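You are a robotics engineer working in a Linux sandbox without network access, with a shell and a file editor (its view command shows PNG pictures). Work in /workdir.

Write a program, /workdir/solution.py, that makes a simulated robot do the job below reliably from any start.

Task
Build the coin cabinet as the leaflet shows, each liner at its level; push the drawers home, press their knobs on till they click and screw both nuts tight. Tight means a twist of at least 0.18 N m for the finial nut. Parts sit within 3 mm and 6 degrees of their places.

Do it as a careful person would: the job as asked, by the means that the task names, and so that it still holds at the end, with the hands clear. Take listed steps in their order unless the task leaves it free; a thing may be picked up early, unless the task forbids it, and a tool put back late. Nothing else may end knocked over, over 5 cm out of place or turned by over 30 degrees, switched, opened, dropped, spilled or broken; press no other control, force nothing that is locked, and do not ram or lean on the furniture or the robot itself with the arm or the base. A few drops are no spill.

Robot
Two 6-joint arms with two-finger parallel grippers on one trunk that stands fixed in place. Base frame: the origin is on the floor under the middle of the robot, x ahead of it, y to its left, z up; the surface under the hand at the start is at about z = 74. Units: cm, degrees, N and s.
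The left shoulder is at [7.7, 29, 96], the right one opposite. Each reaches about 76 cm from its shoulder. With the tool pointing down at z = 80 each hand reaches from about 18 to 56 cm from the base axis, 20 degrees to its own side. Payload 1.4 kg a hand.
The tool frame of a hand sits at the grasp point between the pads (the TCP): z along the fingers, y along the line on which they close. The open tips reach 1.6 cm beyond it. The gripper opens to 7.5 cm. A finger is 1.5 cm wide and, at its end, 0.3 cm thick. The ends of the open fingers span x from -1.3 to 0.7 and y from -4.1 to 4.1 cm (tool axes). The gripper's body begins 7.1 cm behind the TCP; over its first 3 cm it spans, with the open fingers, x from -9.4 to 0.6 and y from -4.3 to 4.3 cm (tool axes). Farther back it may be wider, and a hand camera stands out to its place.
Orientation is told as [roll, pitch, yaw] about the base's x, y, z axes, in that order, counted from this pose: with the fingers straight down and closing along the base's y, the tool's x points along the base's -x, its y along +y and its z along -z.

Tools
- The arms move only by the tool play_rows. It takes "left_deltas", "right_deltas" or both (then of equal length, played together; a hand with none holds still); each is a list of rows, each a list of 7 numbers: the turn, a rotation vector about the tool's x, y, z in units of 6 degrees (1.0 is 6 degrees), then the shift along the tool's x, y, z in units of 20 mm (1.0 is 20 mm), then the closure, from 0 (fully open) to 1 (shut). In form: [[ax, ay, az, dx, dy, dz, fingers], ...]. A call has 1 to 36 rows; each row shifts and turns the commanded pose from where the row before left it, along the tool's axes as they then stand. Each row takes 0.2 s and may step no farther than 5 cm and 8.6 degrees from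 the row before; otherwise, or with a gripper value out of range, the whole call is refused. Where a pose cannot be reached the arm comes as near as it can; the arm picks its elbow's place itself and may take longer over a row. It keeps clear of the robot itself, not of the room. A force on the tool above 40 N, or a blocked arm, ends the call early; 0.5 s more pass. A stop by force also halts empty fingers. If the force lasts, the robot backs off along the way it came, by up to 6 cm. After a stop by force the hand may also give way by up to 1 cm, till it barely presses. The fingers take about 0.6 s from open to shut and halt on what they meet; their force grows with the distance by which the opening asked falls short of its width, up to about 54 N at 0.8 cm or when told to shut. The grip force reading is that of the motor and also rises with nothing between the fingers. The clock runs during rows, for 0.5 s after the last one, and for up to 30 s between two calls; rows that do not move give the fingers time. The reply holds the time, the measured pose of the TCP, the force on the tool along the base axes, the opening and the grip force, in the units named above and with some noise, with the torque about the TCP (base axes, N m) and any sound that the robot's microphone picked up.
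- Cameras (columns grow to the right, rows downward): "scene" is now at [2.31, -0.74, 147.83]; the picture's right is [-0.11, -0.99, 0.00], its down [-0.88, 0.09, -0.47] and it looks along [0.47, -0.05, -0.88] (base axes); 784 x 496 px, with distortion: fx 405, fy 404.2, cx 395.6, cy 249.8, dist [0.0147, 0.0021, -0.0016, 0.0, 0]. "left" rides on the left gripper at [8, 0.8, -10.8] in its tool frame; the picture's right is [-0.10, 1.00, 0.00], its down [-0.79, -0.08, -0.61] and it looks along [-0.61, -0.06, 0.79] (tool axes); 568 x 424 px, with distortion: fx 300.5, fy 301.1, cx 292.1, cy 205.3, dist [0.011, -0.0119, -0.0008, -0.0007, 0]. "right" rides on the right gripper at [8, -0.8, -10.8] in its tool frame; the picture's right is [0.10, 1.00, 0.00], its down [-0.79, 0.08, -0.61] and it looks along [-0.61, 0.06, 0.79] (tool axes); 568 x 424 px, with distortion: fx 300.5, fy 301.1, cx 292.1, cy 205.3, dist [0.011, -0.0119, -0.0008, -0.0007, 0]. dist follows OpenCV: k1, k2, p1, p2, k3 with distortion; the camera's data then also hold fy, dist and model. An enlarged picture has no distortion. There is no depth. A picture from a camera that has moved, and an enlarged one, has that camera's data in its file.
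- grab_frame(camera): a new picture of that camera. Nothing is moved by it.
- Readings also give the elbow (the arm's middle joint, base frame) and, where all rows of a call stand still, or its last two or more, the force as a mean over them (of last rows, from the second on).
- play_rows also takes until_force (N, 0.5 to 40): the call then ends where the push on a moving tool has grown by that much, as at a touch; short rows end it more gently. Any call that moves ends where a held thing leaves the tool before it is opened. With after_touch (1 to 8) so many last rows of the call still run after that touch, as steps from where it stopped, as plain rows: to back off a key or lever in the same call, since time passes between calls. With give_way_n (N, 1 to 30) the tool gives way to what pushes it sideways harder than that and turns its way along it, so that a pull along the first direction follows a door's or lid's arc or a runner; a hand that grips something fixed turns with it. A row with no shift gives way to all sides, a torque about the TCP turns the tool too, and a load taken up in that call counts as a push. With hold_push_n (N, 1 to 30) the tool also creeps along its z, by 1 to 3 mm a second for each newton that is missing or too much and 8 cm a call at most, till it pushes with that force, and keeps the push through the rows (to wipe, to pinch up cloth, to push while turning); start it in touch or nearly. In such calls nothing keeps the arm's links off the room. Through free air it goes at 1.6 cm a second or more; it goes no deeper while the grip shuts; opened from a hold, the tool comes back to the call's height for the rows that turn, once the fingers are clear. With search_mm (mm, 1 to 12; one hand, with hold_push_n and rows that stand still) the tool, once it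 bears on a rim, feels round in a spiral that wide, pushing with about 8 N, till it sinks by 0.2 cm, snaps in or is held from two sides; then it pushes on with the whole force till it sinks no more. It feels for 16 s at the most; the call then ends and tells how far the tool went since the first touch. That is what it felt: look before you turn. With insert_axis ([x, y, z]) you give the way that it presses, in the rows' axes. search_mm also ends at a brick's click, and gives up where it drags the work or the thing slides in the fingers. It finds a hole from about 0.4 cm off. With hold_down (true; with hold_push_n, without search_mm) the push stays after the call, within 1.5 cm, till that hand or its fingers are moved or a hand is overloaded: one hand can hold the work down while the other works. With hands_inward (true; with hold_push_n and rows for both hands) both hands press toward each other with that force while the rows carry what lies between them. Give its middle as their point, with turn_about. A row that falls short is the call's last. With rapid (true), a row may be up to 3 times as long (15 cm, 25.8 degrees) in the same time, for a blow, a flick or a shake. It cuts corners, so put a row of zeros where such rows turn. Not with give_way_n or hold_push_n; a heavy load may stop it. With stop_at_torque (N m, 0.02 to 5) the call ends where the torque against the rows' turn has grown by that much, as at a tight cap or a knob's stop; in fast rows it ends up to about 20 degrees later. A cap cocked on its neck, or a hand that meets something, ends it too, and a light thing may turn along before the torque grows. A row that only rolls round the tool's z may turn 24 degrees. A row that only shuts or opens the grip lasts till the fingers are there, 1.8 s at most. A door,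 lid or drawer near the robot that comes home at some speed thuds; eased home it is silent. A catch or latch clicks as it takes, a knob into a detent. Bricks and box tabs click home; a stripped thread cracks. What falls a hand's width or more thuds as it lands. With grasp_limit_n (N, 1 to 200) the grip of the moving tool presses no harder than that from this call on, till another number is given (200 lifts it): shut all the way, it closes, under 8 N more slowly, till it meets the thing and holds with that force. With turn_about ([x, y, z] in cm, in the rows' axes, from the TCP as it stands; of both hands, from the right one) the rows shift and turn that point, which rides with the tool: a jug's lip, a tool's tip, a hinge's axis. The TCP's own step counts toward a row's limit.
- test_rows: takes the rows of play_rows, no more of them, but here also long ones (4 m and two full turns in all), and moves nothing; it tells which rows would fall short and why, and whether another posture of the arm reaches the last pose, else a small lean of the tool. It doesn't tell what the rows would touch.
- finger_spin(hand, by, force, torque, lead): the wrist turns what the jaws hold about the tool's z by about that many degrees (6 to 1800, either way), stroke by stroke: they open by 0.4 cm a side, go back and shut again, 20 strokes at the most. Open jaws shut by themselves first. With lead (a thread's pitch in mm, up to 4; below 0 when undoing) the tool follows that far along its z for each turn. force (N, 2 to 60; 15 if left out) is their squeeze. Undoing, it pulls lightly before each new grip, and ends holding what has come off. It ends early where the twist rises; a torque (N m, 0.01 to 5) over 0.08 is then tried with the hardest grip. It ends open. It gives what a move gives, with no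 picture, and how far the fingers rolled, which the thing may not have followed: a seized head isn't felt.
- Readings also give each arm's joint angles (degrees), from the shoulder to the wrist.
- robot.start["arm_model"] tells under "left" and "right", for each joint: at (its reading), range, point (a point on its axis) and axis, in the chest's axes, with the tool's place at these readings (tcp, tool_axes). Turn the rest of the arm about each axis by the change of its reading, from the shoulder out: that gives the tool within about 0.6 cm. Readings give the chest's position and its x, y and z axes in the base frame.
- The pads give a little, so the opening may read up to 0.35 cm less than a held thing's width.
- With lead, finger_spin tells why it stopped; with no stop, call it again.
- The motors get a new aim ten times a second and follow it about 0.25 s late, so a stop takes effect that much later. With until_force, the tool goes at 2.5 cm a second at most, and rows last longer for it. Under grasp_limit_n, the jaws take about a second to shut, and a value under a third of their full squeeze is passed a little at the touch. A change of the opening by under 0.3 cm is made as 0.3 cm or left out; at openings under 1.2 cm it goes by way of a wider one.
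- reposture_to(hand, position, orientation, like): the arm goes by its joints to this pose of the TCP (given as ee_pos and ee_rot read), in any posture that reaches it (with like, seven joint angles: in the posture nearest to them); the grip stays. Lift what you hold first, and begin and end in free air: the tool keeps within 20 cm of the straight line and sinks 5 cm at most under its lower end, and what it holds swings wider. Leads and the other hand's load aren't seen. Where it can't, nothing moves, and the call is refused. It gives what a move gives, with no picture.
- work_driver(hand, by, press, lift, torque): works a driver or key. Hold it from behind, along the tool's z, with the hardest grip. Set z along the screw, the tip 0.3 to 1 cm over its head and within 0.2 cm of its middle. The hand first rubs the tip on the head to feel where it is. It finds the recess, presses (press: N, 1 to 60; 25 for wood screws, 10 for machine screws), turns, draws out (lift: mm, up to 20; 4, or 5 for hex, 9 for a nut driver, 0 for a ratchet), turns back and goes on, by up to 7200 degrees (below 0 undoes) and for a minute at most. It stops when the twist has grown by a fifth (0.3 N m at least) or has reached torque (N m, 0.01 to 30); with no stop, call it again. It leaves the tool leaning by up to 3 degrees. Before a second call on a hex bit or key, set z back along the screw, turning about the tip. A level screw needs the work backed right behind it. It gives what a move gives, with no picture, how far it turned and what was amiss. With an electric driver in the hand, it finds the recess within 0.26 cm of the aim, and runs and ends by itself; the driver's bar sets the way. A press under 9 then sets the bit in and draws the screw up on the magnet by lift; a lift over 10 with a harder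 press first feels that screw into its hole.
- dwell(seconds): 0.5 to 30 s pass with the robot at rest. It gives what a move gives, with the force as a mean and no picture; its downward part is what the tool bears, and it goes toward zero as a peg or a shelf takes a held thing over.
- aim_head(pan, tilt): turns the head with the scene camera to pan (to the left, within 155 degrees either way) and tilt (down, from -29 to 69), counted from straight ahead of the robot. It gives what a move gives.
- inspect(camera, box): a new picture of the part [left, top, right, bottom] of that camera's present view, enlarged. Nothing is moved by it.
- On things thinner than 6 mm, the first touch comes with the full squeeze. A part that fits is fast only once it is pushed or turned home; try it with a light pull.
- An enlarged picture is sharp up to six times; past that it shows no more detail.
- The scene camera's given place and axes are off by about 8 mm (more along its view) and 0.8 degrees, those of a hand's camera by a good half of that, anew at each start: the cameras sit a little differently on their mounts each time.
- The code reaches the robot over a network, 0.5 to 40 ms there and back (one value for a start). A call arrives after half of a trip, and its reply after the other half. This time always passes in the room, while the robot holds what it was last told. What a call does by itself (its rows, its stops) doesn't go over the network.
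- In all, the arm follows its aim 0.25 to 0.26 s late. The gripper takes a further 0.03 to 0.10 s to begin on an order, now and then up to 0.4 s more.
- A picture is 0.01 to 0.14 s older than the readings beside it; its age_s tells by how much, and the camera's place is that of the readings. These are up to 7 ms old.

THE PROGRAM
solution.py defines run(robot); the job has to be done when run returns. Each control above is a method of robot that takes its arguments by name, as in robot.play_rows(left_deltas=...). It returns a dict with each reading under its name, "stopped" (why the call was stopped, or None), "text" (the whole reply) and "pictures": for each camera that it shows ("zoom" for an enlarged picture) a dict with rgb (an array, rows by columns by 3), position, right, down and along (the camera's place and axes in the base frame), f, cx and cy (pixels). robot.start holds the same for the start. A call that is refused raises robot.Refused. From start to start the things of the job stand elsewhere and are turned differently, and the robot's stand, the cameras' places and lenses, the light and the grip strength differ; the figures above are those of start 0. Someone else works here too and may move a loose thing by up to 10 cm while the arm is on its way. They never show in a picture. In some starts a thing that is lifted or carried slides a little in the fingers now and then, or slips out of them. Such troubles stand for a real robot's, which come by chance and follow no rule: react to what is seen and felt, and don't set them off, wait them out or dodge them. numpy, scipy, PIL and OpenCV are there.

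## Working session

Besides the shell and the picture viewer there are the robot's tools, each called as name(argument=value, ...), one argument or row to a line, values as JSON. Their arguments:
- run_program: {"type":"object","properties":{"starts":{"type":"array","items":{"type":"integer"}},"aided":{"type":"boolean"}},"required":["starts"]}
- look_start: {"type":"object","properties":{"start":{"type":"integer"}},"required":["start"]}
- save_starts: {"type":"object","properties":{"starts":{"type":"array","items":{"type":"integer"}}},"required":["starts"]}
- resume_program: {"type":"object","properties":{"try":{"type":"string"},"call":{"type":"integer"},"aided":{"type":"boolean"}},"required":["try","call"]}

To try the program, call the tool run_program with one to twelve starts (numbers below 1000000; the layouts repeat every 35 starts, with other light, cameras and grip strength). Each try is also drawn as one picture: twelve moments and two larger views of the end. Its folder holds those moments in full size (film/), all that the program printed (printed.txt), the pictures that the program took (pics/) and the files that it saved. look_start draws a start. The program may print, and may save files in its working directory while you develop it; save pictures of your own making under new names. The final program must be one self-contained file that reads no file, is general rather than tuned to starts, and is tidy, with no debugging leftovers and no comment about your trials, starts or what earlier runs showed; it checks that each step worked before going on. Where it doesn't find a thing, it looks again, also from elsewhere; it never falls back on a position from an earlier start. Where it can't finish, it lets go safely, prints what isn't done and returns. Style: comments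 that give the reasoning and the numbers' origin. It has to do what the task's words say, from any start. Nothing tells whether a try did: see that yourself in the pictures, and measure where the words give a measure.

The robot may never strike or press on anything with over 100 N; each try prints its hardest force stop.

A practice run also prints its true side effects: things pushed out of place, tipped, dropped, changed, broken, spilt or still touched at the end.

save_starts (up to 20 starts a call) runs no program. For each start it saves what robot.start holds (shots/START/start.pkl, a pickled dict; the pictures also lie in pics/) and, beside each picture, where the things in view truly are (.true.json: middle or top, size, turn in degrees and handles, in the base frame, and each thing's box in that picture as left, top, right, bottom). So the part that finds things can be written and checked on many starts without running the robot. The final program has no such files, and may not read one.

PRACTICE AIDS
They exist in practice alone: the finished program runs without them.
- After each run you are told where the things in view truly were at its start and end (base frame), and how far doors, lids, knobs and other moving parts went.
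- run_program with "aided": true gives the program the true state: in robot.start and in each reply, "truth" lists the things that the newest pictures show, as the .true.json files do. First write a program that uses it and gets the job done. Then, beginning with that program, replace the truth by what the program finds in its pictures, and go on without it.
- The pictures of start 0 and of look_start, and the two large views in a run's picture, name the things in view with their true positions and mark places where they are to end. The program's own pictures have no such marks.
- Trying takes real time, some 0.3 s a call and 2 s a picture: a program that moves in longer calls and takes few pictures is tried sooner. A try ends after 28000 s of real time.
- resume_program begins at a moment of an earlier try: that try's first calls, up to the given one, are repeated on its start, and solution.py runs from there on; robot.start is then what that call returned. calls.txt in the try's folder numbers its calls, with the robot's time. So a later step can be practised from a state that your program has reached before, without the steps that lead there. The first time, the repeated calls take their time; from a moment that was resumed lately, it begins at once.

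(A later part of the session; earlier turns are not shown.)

```bash
cd /workdir; cat src/k_job.py
```

```text
# ---------------------------------------------------------------------------
# The job, in the leaflet's order
# ---------------------------------------------------------------------------
PANEL_X = 51.0      # as far out as this the fingers still close square on a panel that faces the robot
DRAGGED = spread((0.6, 0.6, 0.005), (0.03, 0.03, 2))        # the doubt in a tray that was slid along
TIGHT = 0.3         # N m; 0.18 are asked for, and the pads slip on the knurl long before the thread could strip
SLIDING = spread((0.3, 0.08, 0.02), (0.2, 0.2, 0.7))        # the doubt in a drawer on its rails
LOOSE_FIT = spread((0.08, 0.08, 0.03), (0.4, 0.4, 0.7))     # the play of a part in its seat


class Job(Hands):
    def prepare(self):
        for arm in self.arms:
            self.park(arm)
        self.turn_head(0, 58)
        self.survey(self.overview())
        log('missing', [p.name for p in self.parts if not p.found], self.order)  #DBG
        if self.order is None:
            raise Trouble('the leaflet could not be read')
        for arm, tray in zip(self.arms, self.trays.values()):
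            self.get_bearings(arm, tray)
            self.park(arm)
        self.look_around(self.parts)

    def look_around(self, wanted):
        """Search for the wanted parts that the head does not find with the hands' cameras, which see behind things."""
        places = [(x, y, 0) for y in (-53, -34, -14, 14, 40) for x in (-14, 2, 18)]
        # A part that has been seen before is first looked for near that place.
        if len(wanted) == 1:
            places.sort(key=lambda place: np.linalg.norm(at(self.between, place) - wanted[0].middle))
        for place in places:
            point, arm = at(self.between, place), self.left if place[1] > 0 else self.right
            if not all(part.found for part in wanted) and not arm.held and self.watch(arm, point, distances=(20, 26)):
                self.look([arm], {})
                overview = Overview([arm.view()])
                for part in wanted:
                    if not part.found and part.kind in FACES:
                        self.search(part, overview)
                self.search_brass(overview)
                log('looked around', place, [p.name for p in self.parts if not p.found])  #DBG
                self.park(arm)

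    def in_cabinet(self, T):
        return lambda: self.plinth.world @ T

    def site(self, x=40.0, yaw=0.0):
        """A place for the cabinet midway between the trays and clear of the leaflet.

        Facing the robot at x = 40, both hands reach over its rods and square on to its back.
        """
        T = self.between
        x = min(x, self.fixtures['leaflet'].T[0, 3] - (10.5 if yaw else 12.5))
        return flat_pose(*at(T, (x - T[0, 3], 0, 0))[:2], TABLE_Z, yaw_of(T) + yaw)

    def keep_free(self):
        """The room that the cabinet and the way of its drawers take up at either of its sites."""
        return Body('site', slab((-18, 14), both(11), (0, 15)), self.site())

    def clear(self, zone):
        """Set the loose parts aside that lie in the zone."""
        for part in self.parts:
            if part.found and part.parent is None and part is not self.plinth:
                balls = skin(part, np.eye(4))
                if clearance(balls[None, :, :3], balls[:, 3], [zone])[0] < 0:
                    log('CLEAR', part.name)  #DBG
                    self.set_aside(part, self.spots(part, [self.keep_free()]))

    def set_plinth(self):
        site = self.site()
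        self.clear(Body('site', slab(both(7.3), both(9.2), (0, 15)), site))
        seen = False
        for _ in range(5):
            for arm in self.arms:
                self.park(arm)
            seen |= self.orient_plinth()
            distance, angle = apart(self.plinth.T, site)[0], wrap(yaw_of(self.plinth.T) - yaw_of(site))
            log('plinth', seen, distance, angle)  #DBG
            if seen and distance < 1.5 and abs(angle) < 5:
                return
            if not seen and abs(angle) > 90:
                self.plinth.T = self.plinth.T @ flat_pose(0, 0, 0, 180)
            # More than a quarter turn would cross the hands, so a larger one is made in two goes.
            self.carry_plinth(site @ flat_pose(0, 0, 0, angle / 2 if seen and abs(angle) > 105 else 0), 12.5)
        raise Trouble('the plinth does not face the front')

    def turn_cabinet(self, slack=1):
        """The hand rolls by 118 degrees at most. For its camera to pass over the cabinet when it brings a
        knob, the front has to be farther out and turned away from the right shoulder.

        Pressing on knobs may shift it; it is brought back once it is off by slack times 1.5 cm or 5 degrees.
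        """
        site = self.site(45.0, -12.0)
        # The lowest drawer will need the room in front.
        zone = slab(both(7.6), both(9.5), (0, 15))
        zone.solid((-17, 0), both(6.3), (PLINTH_HEIGHT, 15))
        for _ in range(2):
            distance, angle = apart(self.plinth.T, site)
            log('cabinet', distance, angle)  #DBG
            if max(distance / 1.5, angle / 5) < slack or any(arm.held for arm in self.arms):
                return
            self.clear(Body('site', zone, site))
            for arm in self.arms:
                self.park(arm)
            self.carry_plinth(site, ROD_TIP - 0.6)

    def need(self, part):
        """Search for the part if it has been lost."""
        if not part.found:
            for arm in self.arms:
                self.park(arm)
            self.survey(self.overview())
            self.look_around([part])
        if not part.found:
            raise Trouble(f'the {part.name} is not found')

    def rake(self, part):
        """Draw a nut or a knob nearer by 7 cm, under the shut fingers. It may tumble, and has to be found anew."""
        def hold(drawn):
            return flat_pose(*part.middle[:2], part.middle[2] + part.shape.profile[:, 1].max(), heading) @ pose(-drawn * EX)

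        arm = min(self.arms, key=lambda a: np.linalg.norm(a.base - part.middle))
        heading = math.degrees(math.atan2(*(part.middle - arm.base)[1::-1]))
        grip = best_grip([arm], [Stop(hold(drawn), 2 * EZ) for drawn in (0, 7)], rakes(), self.obstacles(part))[1]
        self.park(arm.other)
        arm.open_to(0, grasp_limit_n=20)
        self.travel(arm, arm.reach(shifted(hold(0) @ grip.T, 2 * EZ)))
        self.see_loose(arm, part)
        arm.settle(hold(0) @ grip.T, within=0.2, tries=3)
        way = arm.reach([hold(drawn) @ grip.T for drawn in range(8)])
        arm.play(arm.paced(way + arm.aim - arm.q + arm.lead(-4 * EZ, part.middle), 2))
        log('raked', gap(arm.tool.T, hold(7) @ grip.T), arm.force)  #DBG
        part.found = False
        arm.relax()
        arm.slide(shifted(arm.tool.T, 3 * EZ))

    def fit_part(self, part, seat, host, finish=None):
        # After a mishap the part may well be in its seat.
        if (part.parent is host or not part.found) and self.find_in_seat(part, seat, host):
            return
        self.need(part)
        if isinstance(part.shape, Turned) and part.parent is None and not any(
                np.isfinite(ease(arm, pick_stops(part), self.grips[part.kind]).max()) for arm in self.arms):
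            self.rake(part)
            self.need(part)
        arm, stop = self.fetch(part, seat)
        self.put(arm, seat, stop, host, finish or self.looks_home)

    def fit_side(self, side, y):
        seat = Seat(self.in_cabinet(pose((0, y, SIDE_FOOT))), {self.plinth: NUDGED},
                    (ROD_TIP - SIDE_FOOT, PLINTH_HEIGHT - SIDE_FOOT))
        self.fit_part(side, seat, self.plinth)

    def between_sides(self, x, z):
        """The pose at the height z of the cabinet, midway between the sides as they truly stand."""
        def where():
            left, right = (at(side.T, (x, 0, z - SIDE_FOOT)) for side in self.sides)
            return self.plinth.world @ flat_pose(*(left + right)[:2] / 2, z, math.degrees(math.atan2(right[0] - left[0], 2 * ROD_Y)))
        return where

    def carcass(self):
        return {self.plinth: NUDGED, **dict.fromkeys(self.sides, LOOSE_FIT)}

    def fit_back(self):
        mouth = self.between_sides(4.81, TOP_FOOT)
        drop = TOP_FOOT - PLINTH_HEIGHT
        self.fit_part(self.back, Seat(lambda: mouth() @ pose((0, 0, -drop)), self.carcass(), (drop, drop - 0.53)), self.plinth)

    def fit_liner(self, i):
        """The drawers are alike, so the liner goes into any that it can be brought to."""
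        def seat(drawer):
            # The drawer's front stands 1.1 cm above its walls and is passed a little to the rear.
            return Seat(lambda: drawer.world @ pose(LINER_SEAT), {drawer: NUDGED}, (DRAWER_WALL - LINER_SEAT[2],),
                        air=1.45, aside=0.35 * EX)

        liner, drawers = self.liners[self.order[i]], self.drawers
        if liner.found and liner.parent is None and liner.way_out is None:
            k = next((k for k in range(i, 4) if drawers[k].found
                      and self.plan(liner, seat(drawers[k]).stops(liner.kind), lambda: self.spots(liner))), i)
            drawers[i], drawers[k] = drawers[k], drawers[i]
        self.need(drawers[i])
        # Right before the robot's plate there is no room for the hand.
        point = at(drawers[i].world, LINER_SEAT)
        if point[0] < 30 and not any(np.isfinite(ease(arm, seat(drawers[i]).stops(liner.kind), self.grips[liner.kind],
                                                      self.obstacles(liner)).max()) for arm in self.arms):
            self.set_aside(drawers[i], [s for s in self.spots(drawers[i], [self.keep_free()]) if 30 < at(s.T, LINER_SEAT)[0] < 44])
        self.fit_part(liner, seat(drawers[i]), drawers[i])

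    def fit_drawer(self, drawer, level):
        # It goes in half a centimetre high, to clear the rails' ends, and is let go where the hand has room.
        shorts = (1.5, 2.5, 3.3) if level > PLINTH_HEIGHT else (1.5, 2.5, 3.5, 4.5)
        self.fit_part(drawer, Seat(self.between_sides(DRAWER_FRONT, level + 0.5), self.carcass(), (DRAWER_LENGTH,),
                                   -EX, shorts, sink=0.5), self.plinth)

    def push_home(self, drawer, level, click=False):
        """Push on the drawer's front, or on its knob, until it is flush with the sides and, if need be, a click is heard."""
        seat = Seat(self.between_sides(DRAWER_FRONT, level), self.carcass(), out=-EX)
        knob = next((k for k in self.knobs if k.parent is drawer), None)
        for beyond in (0.1, 0.3, 0.6, None):
            log('push home', seat.depth(drawer))  #DBG
            loose = click and not self.clicked()
            # 0.3 cm are allowed; the cameras are good to 0.1 cm.
            if seat.depth(drawer) < (0.2 if knob else 0.14) and not loose:
                return
            if beyond is None:
                raise Trouble(f'{knob.name} does not click' if loose else f'{drawer.name} does not go home')
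            point = (-KNOB_LENGTH * bool(knob), 0, KNOB_HOLE)
            self.push(drawer, point, seat, beyond, SLIDING, (lambda arm: self.press(arm, knob, seat)) if loose else None)

    def choose(self, parts, i, seat):
        """Of alike parts, bring the one that is easiest to get to the seat to the place i in their list."""
        scores = {}
        for k in range(i, len(parts)):
            if parts[i].found and parts[i].parent is None and parts[k].found and max(scores.values(), default=-9) < -1:
                move = self.plan(parts[k], seat.stops(parts[k].kind), lambda: self.spots(parts[k]))
                scores[k] = move.score if move else -np.inf
        k = max(scores, key=scores.get, default=i)
        log('choose', scores)  #DBG
        parts[i], parts[k] = parts[k], parts[i]
        return parts[i]

    def fit_knob(self, i):
        def finish(arms, seat, stop):
            arm = arms[0]
            for radius in (0.6, 0.9, None):
                if self.clicked():
                    break
                # The drawer and the grip give, so a pin beside the hole feels much like one in it.
                self.see_held(arms, seat, knob.shape.corners)
                log('  pin: depth %.2f astray %.2f' % (seat.depth(knob), self.astray(arm, seat, stop.twin)), 'drawer out %.2f' % (DRAWER_FRONT - drawer.T[0, 3]))  #DBG
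                if (ajar := DRAWER_FRONT - drawer.T[0, 3]) > 0.3:
                    arm.slide(shifted(arm.tool.T, -ajar * seat.outward()), 3)
                    drawer.T = shifted(drawer.T, ajar * EX)
                if seat.depth(knob) < 0.55 * PIN_LENGTH:
                    self.press(arm, knob, seat)
                    break
                if radius is None or self.astray(arm, seat, stop.twin) > 0.7:
                    break
                self.wiggle(arm, seat, stop.twin, radius)
                self.feed(arm, seat, stop.twin, -0.15, 0.17, 0.3, 0.2)
            if self.clicked():
                knob.move_to(seat.pose(0, stop.twin))
            return self.clicked()

        drawer = self.drawers[i]
        seat = Seat(lambda: drawer.world @ pose((0, 0, KNOB_HOLE), rot(EY, -90)),
                    {self.plinth: NUDGED, drawer: SLIDING}, (PIN_LENGTH,), air=0.6)
        if not self.clicked() and self.knobs[i].parent is None:
            self.turn_cabinet(2)
        knob = self.choose(self.knobs, i, seat)
        if not self.clicked():
            self.fit_part(knob, seat, drawer, finish)
        knob.found, knob.parent = True, drawer
        knob.move_to(seat.where())
        self.push_home(drawer, DRAWER_LEVELS[i], click=True)

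    def press(self, arm, knob, seat):
        """Press the knob on. If the cabinet slides away before it clicks, the other hand holds that down for a second go."""
        self.bear_on(arm, knob, seat)
        if not self.clicked():
            with self.held_down(arm.other):
                self.bear_on(arm, knob, seat)

    @contextlib.contextmanager
    def held_down(self, arm):
        """Within this block the arm's fingertips lean on the top liner with 20 N, so that the cabinet does not slide."""
        gap_left, before = 0.3, arm.q
        tips = [(x, y, DRAWER_LEVELS[-1] + LINER_SEAT[2] + 0.55 + gap_left) for x, y in ((2, 0), (1.5, -2), (1.5, 2), (-2.5, 0))]
        grips = [grip for tip in tips for angle in range(0, 180, 30)
                 for grip in pinches([tip], rot(EZ, angle) @ EY, range(-45, 46, 15), 0, abs(tip[1]) / 4)]
        grip = best_grip([arm], [Stop(self.plinth.T, 3 * EZ)], grips, self.obstacles(), wary=True)[1]
        arm.open_to(0, grasp_limit_n=20)
        self.travel(arm, arm.reach(shifted(self.plinth.T @ grip.T, 3 * EZ)))
        self.look([arm], {self.plinth: 9 * NUDGED}, at(self.plinth.T, self.plinth.shape.corners))
        arm.settle(self.plinth.T @ grip.T, within=0.2, tries=3)
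        try:
            arm.slide(shifted(arm.tool.T, -gap_left * EZ), 2)
            arm.play(arm.paced([arm.aim + arm.lead(-20 * EZ, at(arm.tool.T, FINGERTIP * EZ))], 2))
            log('  hold down', gap(arm.tool.T, self.plinth.T @ grip.T), arm.force)  #DBG
            yield
        finally:
            log('  held down', gap(arm.tool.T, self.plinth.T @ grip.T), arm.force)  #DBG
            arm.relax()
            arm.slide(shifted(arm.tool.T, 3 * EZ))
        self.travel(arm, before)

    def bear_on(self, arm, knob, seat):
        """Bear on the knob, 2 N harder at each step, until it snaps in or the cabinet slides, as it does at about 12 N if left free."""
        point, start, inward, gone = knob.middle, arm.tool.T, -seat.outward(), 0
        for i in range(13):
            if self.clicked() or gone > 0.9:
                break
            # The joints' friction would lead the push aside, so the hand is steered back onto the pin's axis.
            aim = arm.aim + arm.lead(2 * inward, point) + 0.7 * (arm.reach(shifted(start, gone * inward)) - arm.q)
            # A pin that has caught on the rim comes free when it is rubbed round.
            rub = [arm.lead(2 * rot(inward, angle) @ EZ, point) for angle in range(0, 360, 60)] * (i > 2)
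            arm.play(arm.paced(aim + np.array([*rub, np.zeros(6)]), 3))
            gone = (arm.tool.T - start)[:3, 3] @ inward
            log('  press', 2 * i + 2, (arm.tool.T - start)[:3, 3] @ seat.where()[:3, :3], arm.force, self.link.heard)  #DBG
        arm.relax()
        # The pin's last stretch and the give of the wrist make up 0.6 cm at most.
        self.plinth.T = shifted(self.plinth.T, max(0, gone - 0.6) * inward * (1, 1, 0))

    def fit_top(self):
        if self.top.found and self.top.parent is None and self.top.way_out is None:
            self.turn_cabinet(2)
        self.fit_part(self.top, Seat(self.in_cabinet(pose((0, 0, TOP_FOOT))), {self.plinth: NUDGED}, (ROD_TIP - TOP_FOOT,)),
                      self.plinth)

    def fit_nut(self, i, y):
        rest = TOP_FOOT + TOP_THICKNESS + NUT_RUN
        seat = Seat(self.in_cabinet(pose((0, y, rest))), {self.plinth: NUDGED, self.top: LOOSE_FIT}, (ROD_TIP - rest,), air=0.7)
        self.fit_part(self.choose(self.nuts, i, seat), seat, self.plinth)

    def longest_stroke(self, nut):
        """By how many degrees the nut can be turned in one stroke at most, and the arm and the grip that begin it."""
        strokes = []
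        for arm, T in itertools.product(self.arms, spinners()):
            poses = np.array([flat_pose(0, 0, 0, -angle) @ T for angle in range(0, 720, 6)])
            q, slack = arm.backward(nut.world @ poses)
            good = (slack > 4) & (arm.room(q, self.obstacles(nut), NUT_WIDTH + 1.8, wary=False) > 0.2)
            good[1:] &= np.abs(np.diff(q, axis=0)).max(1) < 20
            # The hand comes and goes at a stroke's beginning.
            starts = np.flatnonzero(arm.backward(drawn_back(nut.world @ poses[:60], 3.3))[1] > 2)
            strokes += [(6 * good[k:].argmin() - 6, arm, Grip(poses[k], NUT_WIDTH, 0, 3.3)) for k in starts]
        return max(strokes, key=lambda stroke: stroke[0], default=(0, None, None))

    def screw_tight(self, nut):
        """Run the nut down with a light grip until it bears, then tighten it slowly with the hardest."""
        def hold(angle):
            return nut.world @ flat_pose(0, 0, -NUT_PITCH * angle / 360, -angle) @ grip.T

        span, arm, grip = self.longest_stroke(nut)
        log('SCREW', arm and arm.name, span)  #DBG
        if span < 45:
            raise Trouble(f'no hand can turn the {nut.name}')
        self.park(arm.other)
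        self.close_on(arm, nut, grip, lambda: hold(0), 20)
        home, bears = TOP_FOOT + TOP_THICKNESS, False
        for _ in range(int(NUT_RUN / NUT_PITCH * 360 / span) + 8):
            angles = spaced(0, min(span, 70), 2) if bears else spaced(0, span, 8)
            felt = arm.twist(arm.reach([hold(angle) for angle in angles]), TIGHT if bears else TIGHT / 2)
            turned = wrap(-yaw_of(arm.tool.T @ inv(hold(0))) - 120) + 120
            log('  stroke', round(turned), felt, arm.torque, gap(arm.tool.T, hold(turned))[:3], arm.opening, 'z %.2f' % (nut.T[2, 3] - home))  #DBG
            arm.open_to(NUT_WIDTH + 1.6)
            nut.T[2, 3] = home if felt else max(home, nut.T[2, 3] - NUT_PITCH * turned / 360)
            arm.play(arm.reach([hold(angle) for angle in spaced(turned, 0, 8)]))
            if bears and felt:
                break
            bears = felt
            # Each grip pulls the soft arm's aim a little aside, which would add up.
            arm.aim = arm.q
            arm.settle(hold(0), within=0.1, tries=4)
            self.pinch(arm, nut, grip, 200 if bears else 20)
        else:
            raise Trouble(f'the {nut.name} does not get tight')
        arm.slide(drawn_back(arm.tool.T, grip.back))
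        around = at(nut.world, nut.shape.corners)
        seen = self.look([arm], {self.top: LOOSE_FIT, nut: spread((0.03, 0.03, 0.3), 0.3)}, around, around)
        log('  nut', seen, nut.T[:3, 3] - (0, 0, home))  #DBG
        if not seen or nut.T[2, 3] > home + 0.4:
            raise Trouble(f'the {nut.name} is not down on the top')

    def fit_board(self):
        seat = Seat(lambda: self.top.world @ pose((4.78, 0, 0.3)), {self.plinth: NUDGED, self.top: LOOSE_FIT}, (TOP_THICKNESS - 0.3,))
        self.fit_part(self.board, seat, self.top)

    @contextlib.contextmanager
    def loaded(self, tray):
        """Within this block, what stands on the tray moves with it."""
        riders = [p for p in self.parts if p.found and p.parent is None
                  and np.all(np.abs(at(inv(tray.T), p.middle)[:2]) < tray.shape.hi[0, :2])]
        for part in riders:
            part.attach(tray)
        try:
            yield
        finally:
            for part in riders:
                part.attach(None)

    def draw_near(self, tray, panel):
        """The fingers cannot close square on a panel at the far end of the reach, and askew it would jam
        in its slot. So its tray is first drawn nearer, by the panel."""
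        for _ in range(3):
            distance = panel.T[0, 3] - PANEL_X
            log('DRAW', distance)  #DBG
            if distance < 1.5 or abs(at(inv(tray.T), panel.middle)[0] - 15.2) > 1:
                return
            # The soft arm stays about a centimetre behind.
            pull = -(distance + 1) * tray.T[:3, 0]
            arm, grip = best_grip(self.arms, [Stop(panel.T, pull)], hooks(panel.kind), self.obstacles(panel))
            self.park(arm.other)
            self.close_on(arm, panel, grip, lambda: panel.T @ grip.T, 12)
            before = arm.tool.T[:3, 3]
            arm.slide(shifted(arm.tool.T, pull), 2.5)
            arm.relax()
            with self.loaded(tray):
                tray.T = shifted(tray.T, (arm.tool.T[:3, 3] - before) * (1, 1, 0))
                arm.open_to(grip.width + 2)
                arm.slide(drawn_back(arm.tool.T, 3.5))
                if not self.look([arm], {tray: DRAGGED}, at(tray.T, tray.shape.corners)):
                    raise Trouble(f'the {tray.name} is not seen')

    def put_back(self, tray):
        """Push a tray that was drawn near back to its place, by the holder of the panel."""
        point = (14.38, 0, 2.3) if tray.kind == 'left tray' else (14.3, -5.6, 1.4)
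        for _ in range(3):
            distance = (self.homes[tray] - tray.T)[:3, 3] @ tray.T[:3, 0]
            log('tray off', gap(tray.T, self.homes[tray]) * (1, 1, 1, 57, 57, 57))  #DBG
            if distance < 1.5:
                return
            home = tray.T @ pose((distance, 0, 0))
            with self.loaded(tray):
                self.push(tray, point, Seat(lambda: home, out=-EX), 0, DRAGGED)

    def steps(self):
        """The steps' names, what does each, and whether the job has to stop if it fails."""
        left, right = self.trays.values()
        steps = [('survey', self.prepare, True), ('plinth', self.set_plinth, True),
                 ('left tray near', lambda: self.draw_near(left, self.back), False),
                 ('left side', lambda: self.fit_side(self.sides[0], ROD_Y), True),
                 ('right side', lambda: self.fit_side(self.sides[1], -ROD_Y), True),
                 ('back', self.fit_back, True), ('left tray back', lambda: self.put_back(left), False),
                 ('turn cabinet', self.turn_cabinet, False)]
        for i, level in enumerate(DRAWER_LEVELS):
            steps += [(f'liner {i + 1}', lambda i=i: self.fit_liner(i), True),
                      (f'drawer {i + 1}', lambda i=i, z=level: self.fit_drawer(self.drawers[i], z), True),
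                      (f'push {i + 1}', lambda i=i, z=level: self.push_home(self.drawers[i], z), True)]
        steps += [(f'knob {i + 1}', lambda i=i: self.fit_knob(i), True) for i in range(4)]
        steps += [('top', self.fit_top, True), ('right tray near', lambda: self.draw_near(right, self.board), False)]
        for i, y in enumerate(both(ROD_Y)):
            steps += [(f'nut {i + 1}', lambda i=i, y=y: self.fit_nut(i, y), True),
                      (f'screw {i + 1}', lambda i=i: self.screw_tight(self.nuts[i]), True)]
        return steps + [('board', self.fit_board, True), ('right tray back', lambda: self.put_back(right), False),
                        ('check', self.check_drawers, True)]

    def check_drawers(self):
        """The work on the cabinet may have shaken a drawer out."""
        for arm in self.arms:
            self.park(arm)
        front = at(self.plinth.T, corners((DRAWER_FRONT - 2, -7, 0), (DRAWER_FRONT, 7, TOP_FOOT)))
        arms = [self.right] * self.watch(self.right, front.mean(0), self.drawers, distances=(11, 16), outward=-self.plinth.T[:3, 0])
        if not self.look(arms, {**self.carcass(), **dict.fromkeys(self.drawers, SLIDING)}, front):
            raise Trouble('the drawers are not seen')
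        for drawer, level in zip(self.drawers, DRAWER_LEVELS):
            self.push_home(drawer, level)

    def stand_by(self, arm):
        """Take a hand out of the head's view. What it holds stays upright."""
        if not arm.held:
            # The fingers may still be round something.
            arm.open_to(min(FULL_OPENING, arm.opening + 1.4))
            if arm.room(arm.q[None], self.obstacles(), arm.opening, wary=False)[0] < 1:
                with contextlib.suppress(Trouble):
                    arm.slide(drawn_back(arm.tool.T, 3.3))
            return self.park(arm)
        q, slack = arm.backward(np.array([pose((x, arm.side * y, z), rot(EZ, yaw) @ arm.tool.T[:3, :3]) for x, y, z, yaw
                                          in itertools.product((24, 30, 36), (28, 36), (100, 105), range(0, 360, 20))]))
        for k in np.argsort(np.abs(q - arm.q) @ JOINT_REACH + 1000 * (slack < 3))[:3]:
            if slack[k] >= 3 and self.travel(arm, q[k], must=False):
                return None

    def unload(self, arm):
        """Set down what the hand holds, if there is a place for it."""
        if arm.held and (spot := self.best_stop(arm, self.spots(arm.held))):
            self.set_down(arm, spot)

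    def abandon(self, arm):
        """What the hand could not set down in a free place is lowered until it bears on something."""
        if arm.held:
            drop = at(arm.held.world, arm.held.shape.corners)[:, 2].min() - TABLE_Z
            way, slack = arm.backward(np.array(line(arm.tool.T, shifted(arm.tool.T, -drop * EZ))))
            with contextlib.suppress(Trouble):
                arm.play(arm.paced(way[np.minimum.accumulate(slack) > 0], 2), until_force=10)
            self.let_go(arm, None)

    def recover(self, failures):
        """Free the hands and take stock, since things may have slipped or been moved."""
        for arm in self.arms:
            arm.relax()
            if arm.held:
                with contextlib.suppress(Trouble):
                    self.check_grip(arm)
            # A fresh grip may do better, but the thin panels would not stand on their own.
            if failures > 1 and arm.held and arm.held.kind not in ('back', 'board'):
                self.unload(arm)
        for arm in sorted(self.arms, key=lambda a: a.held is not None):
            self.stand_by(arm)
        if self.between is not None:
            self.survey(self.overview())

    def attempt(self, name, step):
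        """Try a step up to ten times. Returns whether it was done."""
        self.link.heard, self.left.taboos, self.right.taboos = '', [], []
        for failures in range(10):
            try:
                if failures:
                    self.recover(failures)
                step()
                return True
            # A refused call, or a fit that breaks down on a poor picture, is met like any other trouble.
            except Exception as trouble:
                print(f'{name}: {trouble}')
                for arm in self.arms:
                    arm.taboos.append(arm.q)
                log('TROUBLE', name, trouble, '' if isinstance(trouble, Trouble) else traceback.format_exc())  #DBG
        return False

    def finish(self):
        """Leave the hands empty and clear, and the trays in their places."""
        for action, things in ((self.unload, self.arms), (self.abandon, self.arms), (self.put_back, self.homes), (self.stand_by, self.arms)):
            for thing in things:
                try:
                    action(thing)
                except Exception as trouble:
                    print(f'tidying up: {trouble}')
```

```bash
cd /workdir; cat src/g_arm.py; cat dev/mk.sh dev/final.sh dev/final_run.py src/y_run.py dev/rs.py dev/ck.py
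```

```text
# ---------------------------------------------------------------------------
# Driving an arm
# ---------------------------------------------------------------------------
TIPS = ((0, 0, FINGERTIP), (0, 0, -2), (-2, 0, 0))      # points that span the pads


class Trouble(Exception):
    """Something did not go as planned; the step may be tried again."""


class Link:
    """The robot's controls, with a record of the sounds in all replies, since a click may come while a picture is taken."""

    def __init__(self, robot):
        self.robot, self.heard = robot, ''

    def call(self, control, **arguments):
        reply = getattr(self.robot, control)(**arguments)
        self.heard += str(reply.get('heard', ''))
        return reply

    def picture(self, camera):
        return self.call('grab_frame', camera=camera)['pictures'][camera]

    def enlarged(self, camera, view, points):
        """A new view of that part of the camera's view in which the points lie."""
        pixels = np.clip(view.project(np.asarray(points))[0], 0, view.size)
        middle, span = (pixels.max(0) + pixels.min(0)) / 2, np.ptp(pixels, axis=0)
        # Enlarging stays sharp up to six times.
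        half = view.size * np.clip((span / view.size).max() + 0.02, 1 / 6, 1) / 2
        middle = np.clip(middle, half, view.size - half)
        box = [int(c) for c in (*(middle - half), *(middle + half))]
        return View(self.call('inspect', camera=camera, box=box)['pictures']['zoom'], view.camera)


def finger_outline():
    """The edges of the open fingers that the hand's own camera sees against the room."""
    s = Shape()
    s.step = 0.1
    inner = [(-3.933, 0, -3), (-2.987, 0, -1.5), (-2.06, 0, 0), (-0.652, 0, 1.6), (0.519, 0, 1.6)]
    outer = [(0.519 + 0.046 * (FINGERTIP - z), y, z) for z, y in
             ((1.6, 0.203), (0.3, 0.412), (-1, 0.557), (-2.3, 0.981), (-3.6, 1.481), (-4.9, 1.949))]
    for hand, chain in itertools.product(both(1), (inner, outer)):
        points = (np.array(chain) + (0, 3.805, 0)) * (1, hand, 1)
            s.edge(a, b)
    return s


def read_pose(reply, name):
    R = Rotation.from_euler('xyz', reply[name + '_ee_rot'], degrees=True).as_matrix()
    return pose(reply[name + '_ee_pos'], R @ np.diag([-1.0, 1, -1]))


class Arm(Limb):
    # N m for each degree by which a joint is held off its aim, from pressing on the table.
    STIFFNESS = np.array([5.0, 6.0, 5.0, 0.5, 0.32, 0.19])

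    def __init__(self, link, start, name, side):
        super().__init__(side)
        self.link, self.name, self.closure = link, name, 0.0
        self.held, self.grip = None, None
        self.tool = Body(name + ' hand')
        self.q = self.aim = posture(read_pose(start, name), self.base)[0]
        self.read(start)
        # The camera's true place on the hand shows in where it sees the fingers.
        picture = start['pictures'][name]
        self.camera = Body(name + ' camera', None, inv(read_pose(start, name)) @ camera_pose(picture),
                           spread(0.5, 0.5), self.tool)
        dark = np.clip(picture['rgb'].max(2, keepdims=True), 55, 120).repeat(3, 2)
        fit([View({**picture, 'rgb': dark}, self.camera)], [Body('fingers', finger_outline(), parent=self.tool)],
            [self.camera], [])

    def read(self, reply):
        q = posture(read_pose(reply, self.name), self.base)[0]
        kept = np.r_[np.ones(12), np.full(6, math.exp(-np.abs(q - self.q) @ JOINT_REACH / 40))]
        self.errors = self.errors * kept
        self.doubt = self.doubt * np.outer(kept, kept) + np.diag((1 - kept ** 2) * np.r_[np.zeros(12), self.DRIFT ** 2])
        self.q, self.opening = q, reply[self.name + '_opening']
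        self.force = np.array(reply.get(self.name + '_mean force', reply[self.name + '_wrist_force']))
        self.torque = np.array(reply[self.name + '_torque'])
        self.tool.T = self.forward(q)[1]

    def expect(self):
        """Make ready for a fit: how unsure the hand's pose is. Returns its slopes by the errors."""
        T = self.tool.T = self.forward(self.q)[1]
        J = np.array([gap(self.forward(self.q, self.errors + 1e-4 * e)[1], T) for e in np.eye(18)]).T / 1e-4
        self.doubt[12:, 12:] += np.diag((0.25 * self.DRIFT) ** 2)
        self.tool.cov = J @ self.doubt @ J.T
        return J

    def learn(self, J):
        """Carry the pose that a fit found for the hand over into the errors (a Kalman step)."""
        gain = self.doubt @ J.T @ np.linalg.inv(self.tool.cov)
        self.errors = self.errors + gain @ gap(self.tool.T, self.forward(self.q)[1])
        self.doubt = self.doubt - gain @ (self.tool.cov - self.tool.found_cov) @ gain.T
        self.tool.T = self.forward(self.q)[1]

    def view(self, points=None):
        """A picture from the hand's camera, enlarged round the points if there are any."""
        if points is None:
            view = self.wide = View(self.link.picture(self.name), self.camera)
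        else:
            view = self.link.enlarged(self.name, self.wide, points)
        solids = [corners((-9.4, -4.5, -8.5), (1.1, 4.5, -6.5))]
        for hand, pair in itertools.product(both(1), zip(FINGER, FINGER[1:])):
            solids.append([(x, hand * (self.opening / 2 + y), z) for z, lo, hi, t in pair for x in (lo, hi) for y in (0, t)])
        for solid in solids:
            view.cover(at(self.tool.T, solid))
        view.usable = cv2.erode(view.usable, np.ones((5, 5)))
        view.cover_balls(*self.other.balls())
        return view

    def rows(self, aims):
        T = skeleton(np.vstack([self.aim, aims]), self.base)[1]
        steps = [inv(A) @ B for A, B in zip(T, T[1:])]
        self.aim = np.array(aims[-1])
        return [[float(v) for v in (*np.degrees(rotvec(D)) / 6, *D[:3, 3] / 2, self.closure)] for D in steps]

    def holds(self):
        """Whether the fingers are still as far apart as the held part is wide; the pads give by up to 0.35 cm."""
        return self.held is not None and self.opening > max(self.grip.width - 0.4, self.grip.width / 3)

    def heed(self, reply):
        """Take in the readings after a move. Returns why it was stopped, if it was."""
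        self.read(reply)
        self.other.read(reply)
        # A row that is out of reach also ends the call.
        stopped = reply['stopped'] or next((f'fell short in {why}' for key, why in reply.items() if 'out of reach' in key), None)
        if stopped:
            self.aim = self.q
            self.shyness += 0.5 * ("robot's body" in stopped)
        return stopped

    def play(self, aims, **options):
        """Run through the aims, one a row. A stop is trouble, unless the held part has only shifted in the fingers."""
        while len(aims):
            rows = {self.name + '_deltas': self.rows(aims[:36])}
            stopped, done = self.heed(self.link.call('play_rows', **rows, **options)), 36
            if stopped:
                row = re.search(r'row (\d+).*left the tool', stopped)
                if not (row and self.holds()):
                    raise Trouble(f'the {self.name} arm {stopped}')
                done = int(row[1])
            aims = np.vstack([self.paced([aims[done - 1]], 6), *aims[done:]]) if stopped else aims[done:]

    def twist(self, way, torque):
        """Turn through the postures, one a row, from where the hand is. Returns whether the torque grew by so much."""
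        self.aim = way[0]
        stopped = self.heed(self.link.call('play_rows', **{self.name + '_deltas': self.rows(way[1:])}, stop_at_torque=torque))
        if stopped and 'torque' not in stopped:
            raise Trouble(f'the {self.name} arm {stopped}')
        return bool(stopped)

    def paced(self, way, speed, start=None):
        """Aims, one a row, that run from the present aim through the postures at speed (cm/s)."""
        way = np.vstack([self.aim if start is None else start, way])
        fine = np.vstack([way[:1]] + [np.linspace(a, b, 2 + int(np.abs(b - a).max()))[1:] for a, b in zip(way, way[1:])])
        T = skeleton(fine, self.base)[1]
        shift = np.linalg.norm(np.diff(T[:, :3, 3], axis=0), axis=1)
        angle = np.degrees(Rotation.from_matrix(T[1:, :3, :3] @ np.swapaxes(T[:-1, :3, :3], 1, 2)).magnitude())
        # A row lasts 0.2 s and may turn by 8.6 degrees. The first and last rows are shorter.
        clock = np.r_[0, np.cumsum(np.maximum(shift / (0.2 * speed), angle / min(8, speed)) + 1e-9)]
        for n in itertools.count(1):
            share = np.minimum(1, np.minimum(np.arange(1, n + 1), np.arange(n, 0, -1)) / 2.5)
            if share.sum() >= clock[-1]:
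                times = np.cumsum(share) * clock[-1] / share.sum()
                return np.array([np.interp(times, clock, joint) for joint in fine.T]).T

    def follow(self, way, speed=18):
        """Run through the postures in free air, slowing down at each so as not to cut its corner."""
        # At rest in free air a joint stays within its friction of the aim; if not, the aim is misjudged.
        if np.any(np.abs(self.aim - self.q) > (0.7, 0.9, 0.9, 1.5, 1.5, 1.5)):
            self.aim = self.q
        aims = np.vstack([self.aim] + [self.paced([b], speed, a) for a, b in zip([self.aim, *way], way)])
        try:
            self.play(aims[1:])
        except Trouble:
            # The way that it came is known to be free.
            k = (np.abs(aims - self.q) @ JOINT_REACH).argmin()
            if k > 1 and (self.holds() or not self.held):
                self.play(self.paced(aims[max(k - 4, 0):k - 1][::-1], 6))
            raise

    def relax(self):
        """Take the aim back to where the arm is, so that it presses on nothing."""
        self.play(self.paced([self.q], 6))

    def reach(self, poses):
        q, slack = self.backward(np.array(poses))
        if np.min(slack) < -1:
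            raise Trouble(f'the {self.name} arm cannot reach there')
        return q

    def slide(self, T, speed=6):
        """Go straight to the pose, keeping the lag by which the arm now trails its aim."""
        self.play(self.paced(self.reach(line(self.tool.T, T)) + self.aim - self.q, speed))

    def miss(self, T, points):
        """How far the worst of the points (in the tool's frame) lies from where T would put it."""
        return np.linalg.norm(at(T, points) - at(self.tool.T, points), axis=1).max()

    def settle(self, T, points=TIPS, within=0.07, tries=6):
        """Creep onto the pose. The joints stick and slip by a millimetre, so this takes a few goes."""
        if self.miss(T, points) > 5:
            raise Trouble(f'the {self.name} hand is far from where it should be')
        if self.miss(T, points) > 0.5:
            self.slide(T)
        for _ in range(tries):
            if self.miss(T, points) < within:
                break
            self.play(self.paced([self.aim + 0.7 * (self.reach(T) - self.q)], 6))

    def lead(self, force, point):
        """By how much the aim has to lead for the hand to exert the force (N) at a point."""
        T, local = self.tool.T, at(inv(self.tool.T), point)
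        moves = (at_many(self.forward(self.q + 1e-3 * np.eye(6))[1], local) - at(T, local)) / math.radians(1e-3)
        return moves @ force / 100 / self.STIFFNESS

    def softness(self, direction, point):
        """By how many cm the point gives way for each newton along the direction."""
        ahead = self.forward(self.q + self.lead(direction, point))[1]
        return (at(ahead @ inv(self.tool.T), point) - point) @ direction

    def open_to(self, opening, **options):
        self.closure = float(np.clip(1 - opening / FULL_OPENING, 0, 1))
        self.play([self.aim], **options)


def at_many(T, point):
    return T[:, :3, :3] @ point + T[:, :3, 3]
#!/bin/bash
# usage: [RESUME=runs/x/ck_y.pkl] [STOP=step] [SNAPS=0] mk.sh : development build
cd /workdir
{ cat src/0_head.py; echo "RESUME='${RESUME:+/workdir/$RESUME}'; STOP='$STOP'; RESTEP='$RESTEP'; SNAPS=${SNAPS:-1}"; cat dev/prelude.py; for f in src/[a-z]*.py; do echo; echo; cat $f; done; [ -n "$EXTRA" ] && cat $EXTRA; } > solution.py
python3 -c "import ast;ast.parse(open('solution.py').read())"
#!/bin/bash
# the build without anything of the development
cd /workdir
{ cat src/0_head.py; for f in src/[a-x]*.py dev/final_run.py; do echo; echo; cat $f; done; } | grep -v '#DBG' > solution.py
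python3 -c "import ast;ast.parse(open('solution.py').read())"; grep -n "log(\|dump(\|snap(" solution.py | grep -v "np.log\|math.log"; python3 -m pyflakes solution.py 2>&1 | head; wc solution.py
def run(robot):
    job = Job(robot)
    steps = job.steps()
    for i, (name, step, needed) in enumerate(steps):
        if not job.attempt(name, step) and needed:
            print('Not done:', ', '.join(name for name, _, needed in steps[i:] if needed))
            break
    else:
        print('The cabinet is built.')
    job.finish()
def run(robot):
    job, resume = dev_job(robot)
    for name, step, needed in job.steps():
        if resume and name != resume:
            continue
        resume = None
        checkpoint(job, name)
        if name == STOP:
            return
        try:
            if not job.attempt(name, step) and needed:
                print('not done:', name)
                break
        except Exception:
            log(traceback.format_exc())
            print('failed at', name, traceback.format_exc()[-200:])
            return
    else:
        print('all done')
    checkpoint(job, 'end')
    job.finish()
# replay the first survey of runs offline: python3 dev/rs.py [-v] run...
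exec(open('/workdir/dev/ck.py').read())
V='-v' in sys.argv
if not V: log=lambda *a:None
def replay(run):
    J=load(f'runs/{run}/ck_survey.pkl'); P=[p for p in pics(run) if 'scene' in p or 'zoom' in p]
    k=next(i for i,p in enumerate(P) if 'zoom' in p)-1; it=iter(P[k:])
    class R:
        def grab_frame(s,camera): return {'pictures':{'scene':pic(next(it))}}
        def inspect(s,camera,box): return {'pictures':{'zoom':pic(next(it))}}
    J.robot=R(); J.head.T=camera_pose(pic(P[k]))
    for a in J.arms: a.q=a.aim=PARK*(a.side,1,1,1,1,1); a.tool.T=a.forward(a.q)[1]
    J.read_leaflet=lambda o:None
    J.ov=J.overview(); J.survey(J.ov); return J
if __name__=='__main__':
  for run in [a for a in sys.argv[1:] if a[0]!='-']:
    t=time.time(); J=replay(run); L,R=[t.T for t in J.trays.values()]
    off=lambda p,T: np.linalg.norm((inv(T)@p.T)[:2,3]-np.array([h[:2] for h in HOLDERS[p.kind][1]]),axis=1).min().round(1) if p.found else None
    print(run,R[:2,3],(inv(R)@L)[:2,3],'%.1f %.1f'%(yaw_of(R),yaw_of(L)),[float(off(p,L) or 0) if p.found else None for p in [J.back,*J.sides,*J.drawers]],[off(p,R) and float(off(p,R)) for p in (J.top,J.board)],'missing',[p.name for p in J.parts if not p.found],[(p.name[0],*p.T[:2,3].round().astype(int).tolist(),round(p.T[2,2])) for p in J.nuts+J.knobs if p.found],'%.0fs'%(time.time()-t),flush=True)
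# offline: load a checkpoint.  usage: exec(open('dev/ck.py').read()); J=load('runs/..../ck_x.pkl')
import glob,os,sys
exec(open('/workdir/src/0_head.py').read())
RESUME='';STOP='';SNAPS=0
os.makedirs('/tmp/ck',exist_ok=True); os.chdir('/tmp/ck')
exec(open('/workdir/dev/prelude.py').read()); os.chdir('/workdir')
for f in sorted(glob.glob('/workdir/src/[a-z]*.py')): exec(compile(open(f).read(),f,'exec'))
def log(*a): print(*a)
class _R: calls=0
def load(p):
    job,_=_U(open(p,'rb')).load(); job.grips=grip_table(); 'wall' in job.fixtures and setattr(job.fixtures['wall'],'shape',slab(both(70),(-60,-34.5),(0,100))); job.false_leads=getattr(job,'false_leads',[]); return job
def look(p):
    job,(arms,views,focus)=_U(open(p,'rb')).load(); job.false_leads=getattr(job,'false_leads',[]); return job,arms,views,focus
def show(views,bodies,things,sc=1,name='a'):
    ims=[_draw(v,bodies,things) for v in views]; h=max(i.shape[0] for i in ims)
    cv2.imwrite(f'/workdir/v/{name}.jpg',cv2.resize(np.hstack([np.pad(i,((0,h-i.shape[0]),(0,0),(0,0))) for i in ims]),None,fx=sc,fy=sc,interpolation=cv2.INTER_AREA),[1,92])
D=np.array((1,1,1,57.3,57.3,57.3))
import json
def pic(path):
    d=json.load(open(path[:-4]+'.json')); d=d.get('camera',d) if isinstance(d.get('camera'),dict) else d
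    d['rgb']=cv2.imread(path)[...,::-1].copy(); return d
def pics(run,kind=''): return sorted(glob.glob(f'/workdir/runs/{run}/pics/*{kind}.png'),key=lambda f:int(os.path.basename(f).split('_')[0]))
def why(J,a,stops,G,bodies,N=6):
    s0=ease(a,stops,G); s1=ease(a,stops,G,bodies); print(a.name,'joints ok',np.isfinite(s0).sum(),'%.1f'%s0.max(),'room ok',np.isfinite(s1).sum(),'%.1f'%s1.max()); out=[]
    for i,j in np.array(np.unravel_index(np.argsort(-s0.ravel())[:150],s0.shape)).T:
        if np.isfinite(s0[i,j]):
            T=stops[i].T@G[j].T; Ts=[drawn_back(T,G[j].back*k) for k in (0,.5,1)]+[shifted(T,stops[i].out*k) for k in (.5,1)]; q=a.backward(np.array(Ts))[0]
            out.append((a.room(q,bodies,G[j].width+.8,wary=False).min(),i,j,q,T))
    for room,i,j,q,T in sorted(out,key=lambda e:-e[0])[:N]:
        tr=clearance(placed(GUARD_BALLS,a.forward(q)[1]),GUARD_BALLS[:,3],[TRUNK]).min()
        k=TRUNK.shape; TRUNK.shape=slab((0,1),(0,1),(0,1))
        r={b.name:round(float(a.room(q,[b],G[j].width+.8,wary=False).min()),2) for b in bodies}; TRUNK.shape=k
        print('  ',round(s0[i,j],1),'g%d'%j,'z',T[:3,2],'x',T[:3,0],'trunk %.2f'%tr,q[0].round(),{k:v for k,v in r.items() if v<0.2})
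def kseat(J,i):
    d=J.drawers[i]; return Seat(lambda: d.world @ pose((0, 0, KNOB_HOLE), rot(EY, -90)),{}, (PIN_LENGTH,), air=0.6)
def snaps(run,a,b):
    L=open(f'/workdir/runs/{run}/dbg.txt').read().split('=== CHECKPOINT '); import re as _re
    on=False; out=[]
    for blk in L:
        if blk.startswith(b+' call'): break
        on=on or blk.startswith(a+' call')
        if on: out+=[int(x) for x in _re.findall(r'look #(\d+)',blk)]
    return out
def redo(run,n):
    global log,snap,dump
    J,arms,views,focus=look(f'/workdir/runs/{run}/s/{n:03d}.pkl'); J.views=views; k=log; log=lambda *a:None
    J.ok=J.measure(arms,focus); log=k; return J,arms,views,focus
def rectify(v,T,ys,zs,ppc=50):
    Y,Z=np.meshgrid(np.arange(ys[1],ys[0],-1/ppc),np.arange(zs[1],zs[0],-1/ppc)); px=v.project(at(T,np.dstack([0*Y,Y,Z])))[0]
    return v.sample(v.rgb,px)[...,::-1]
```

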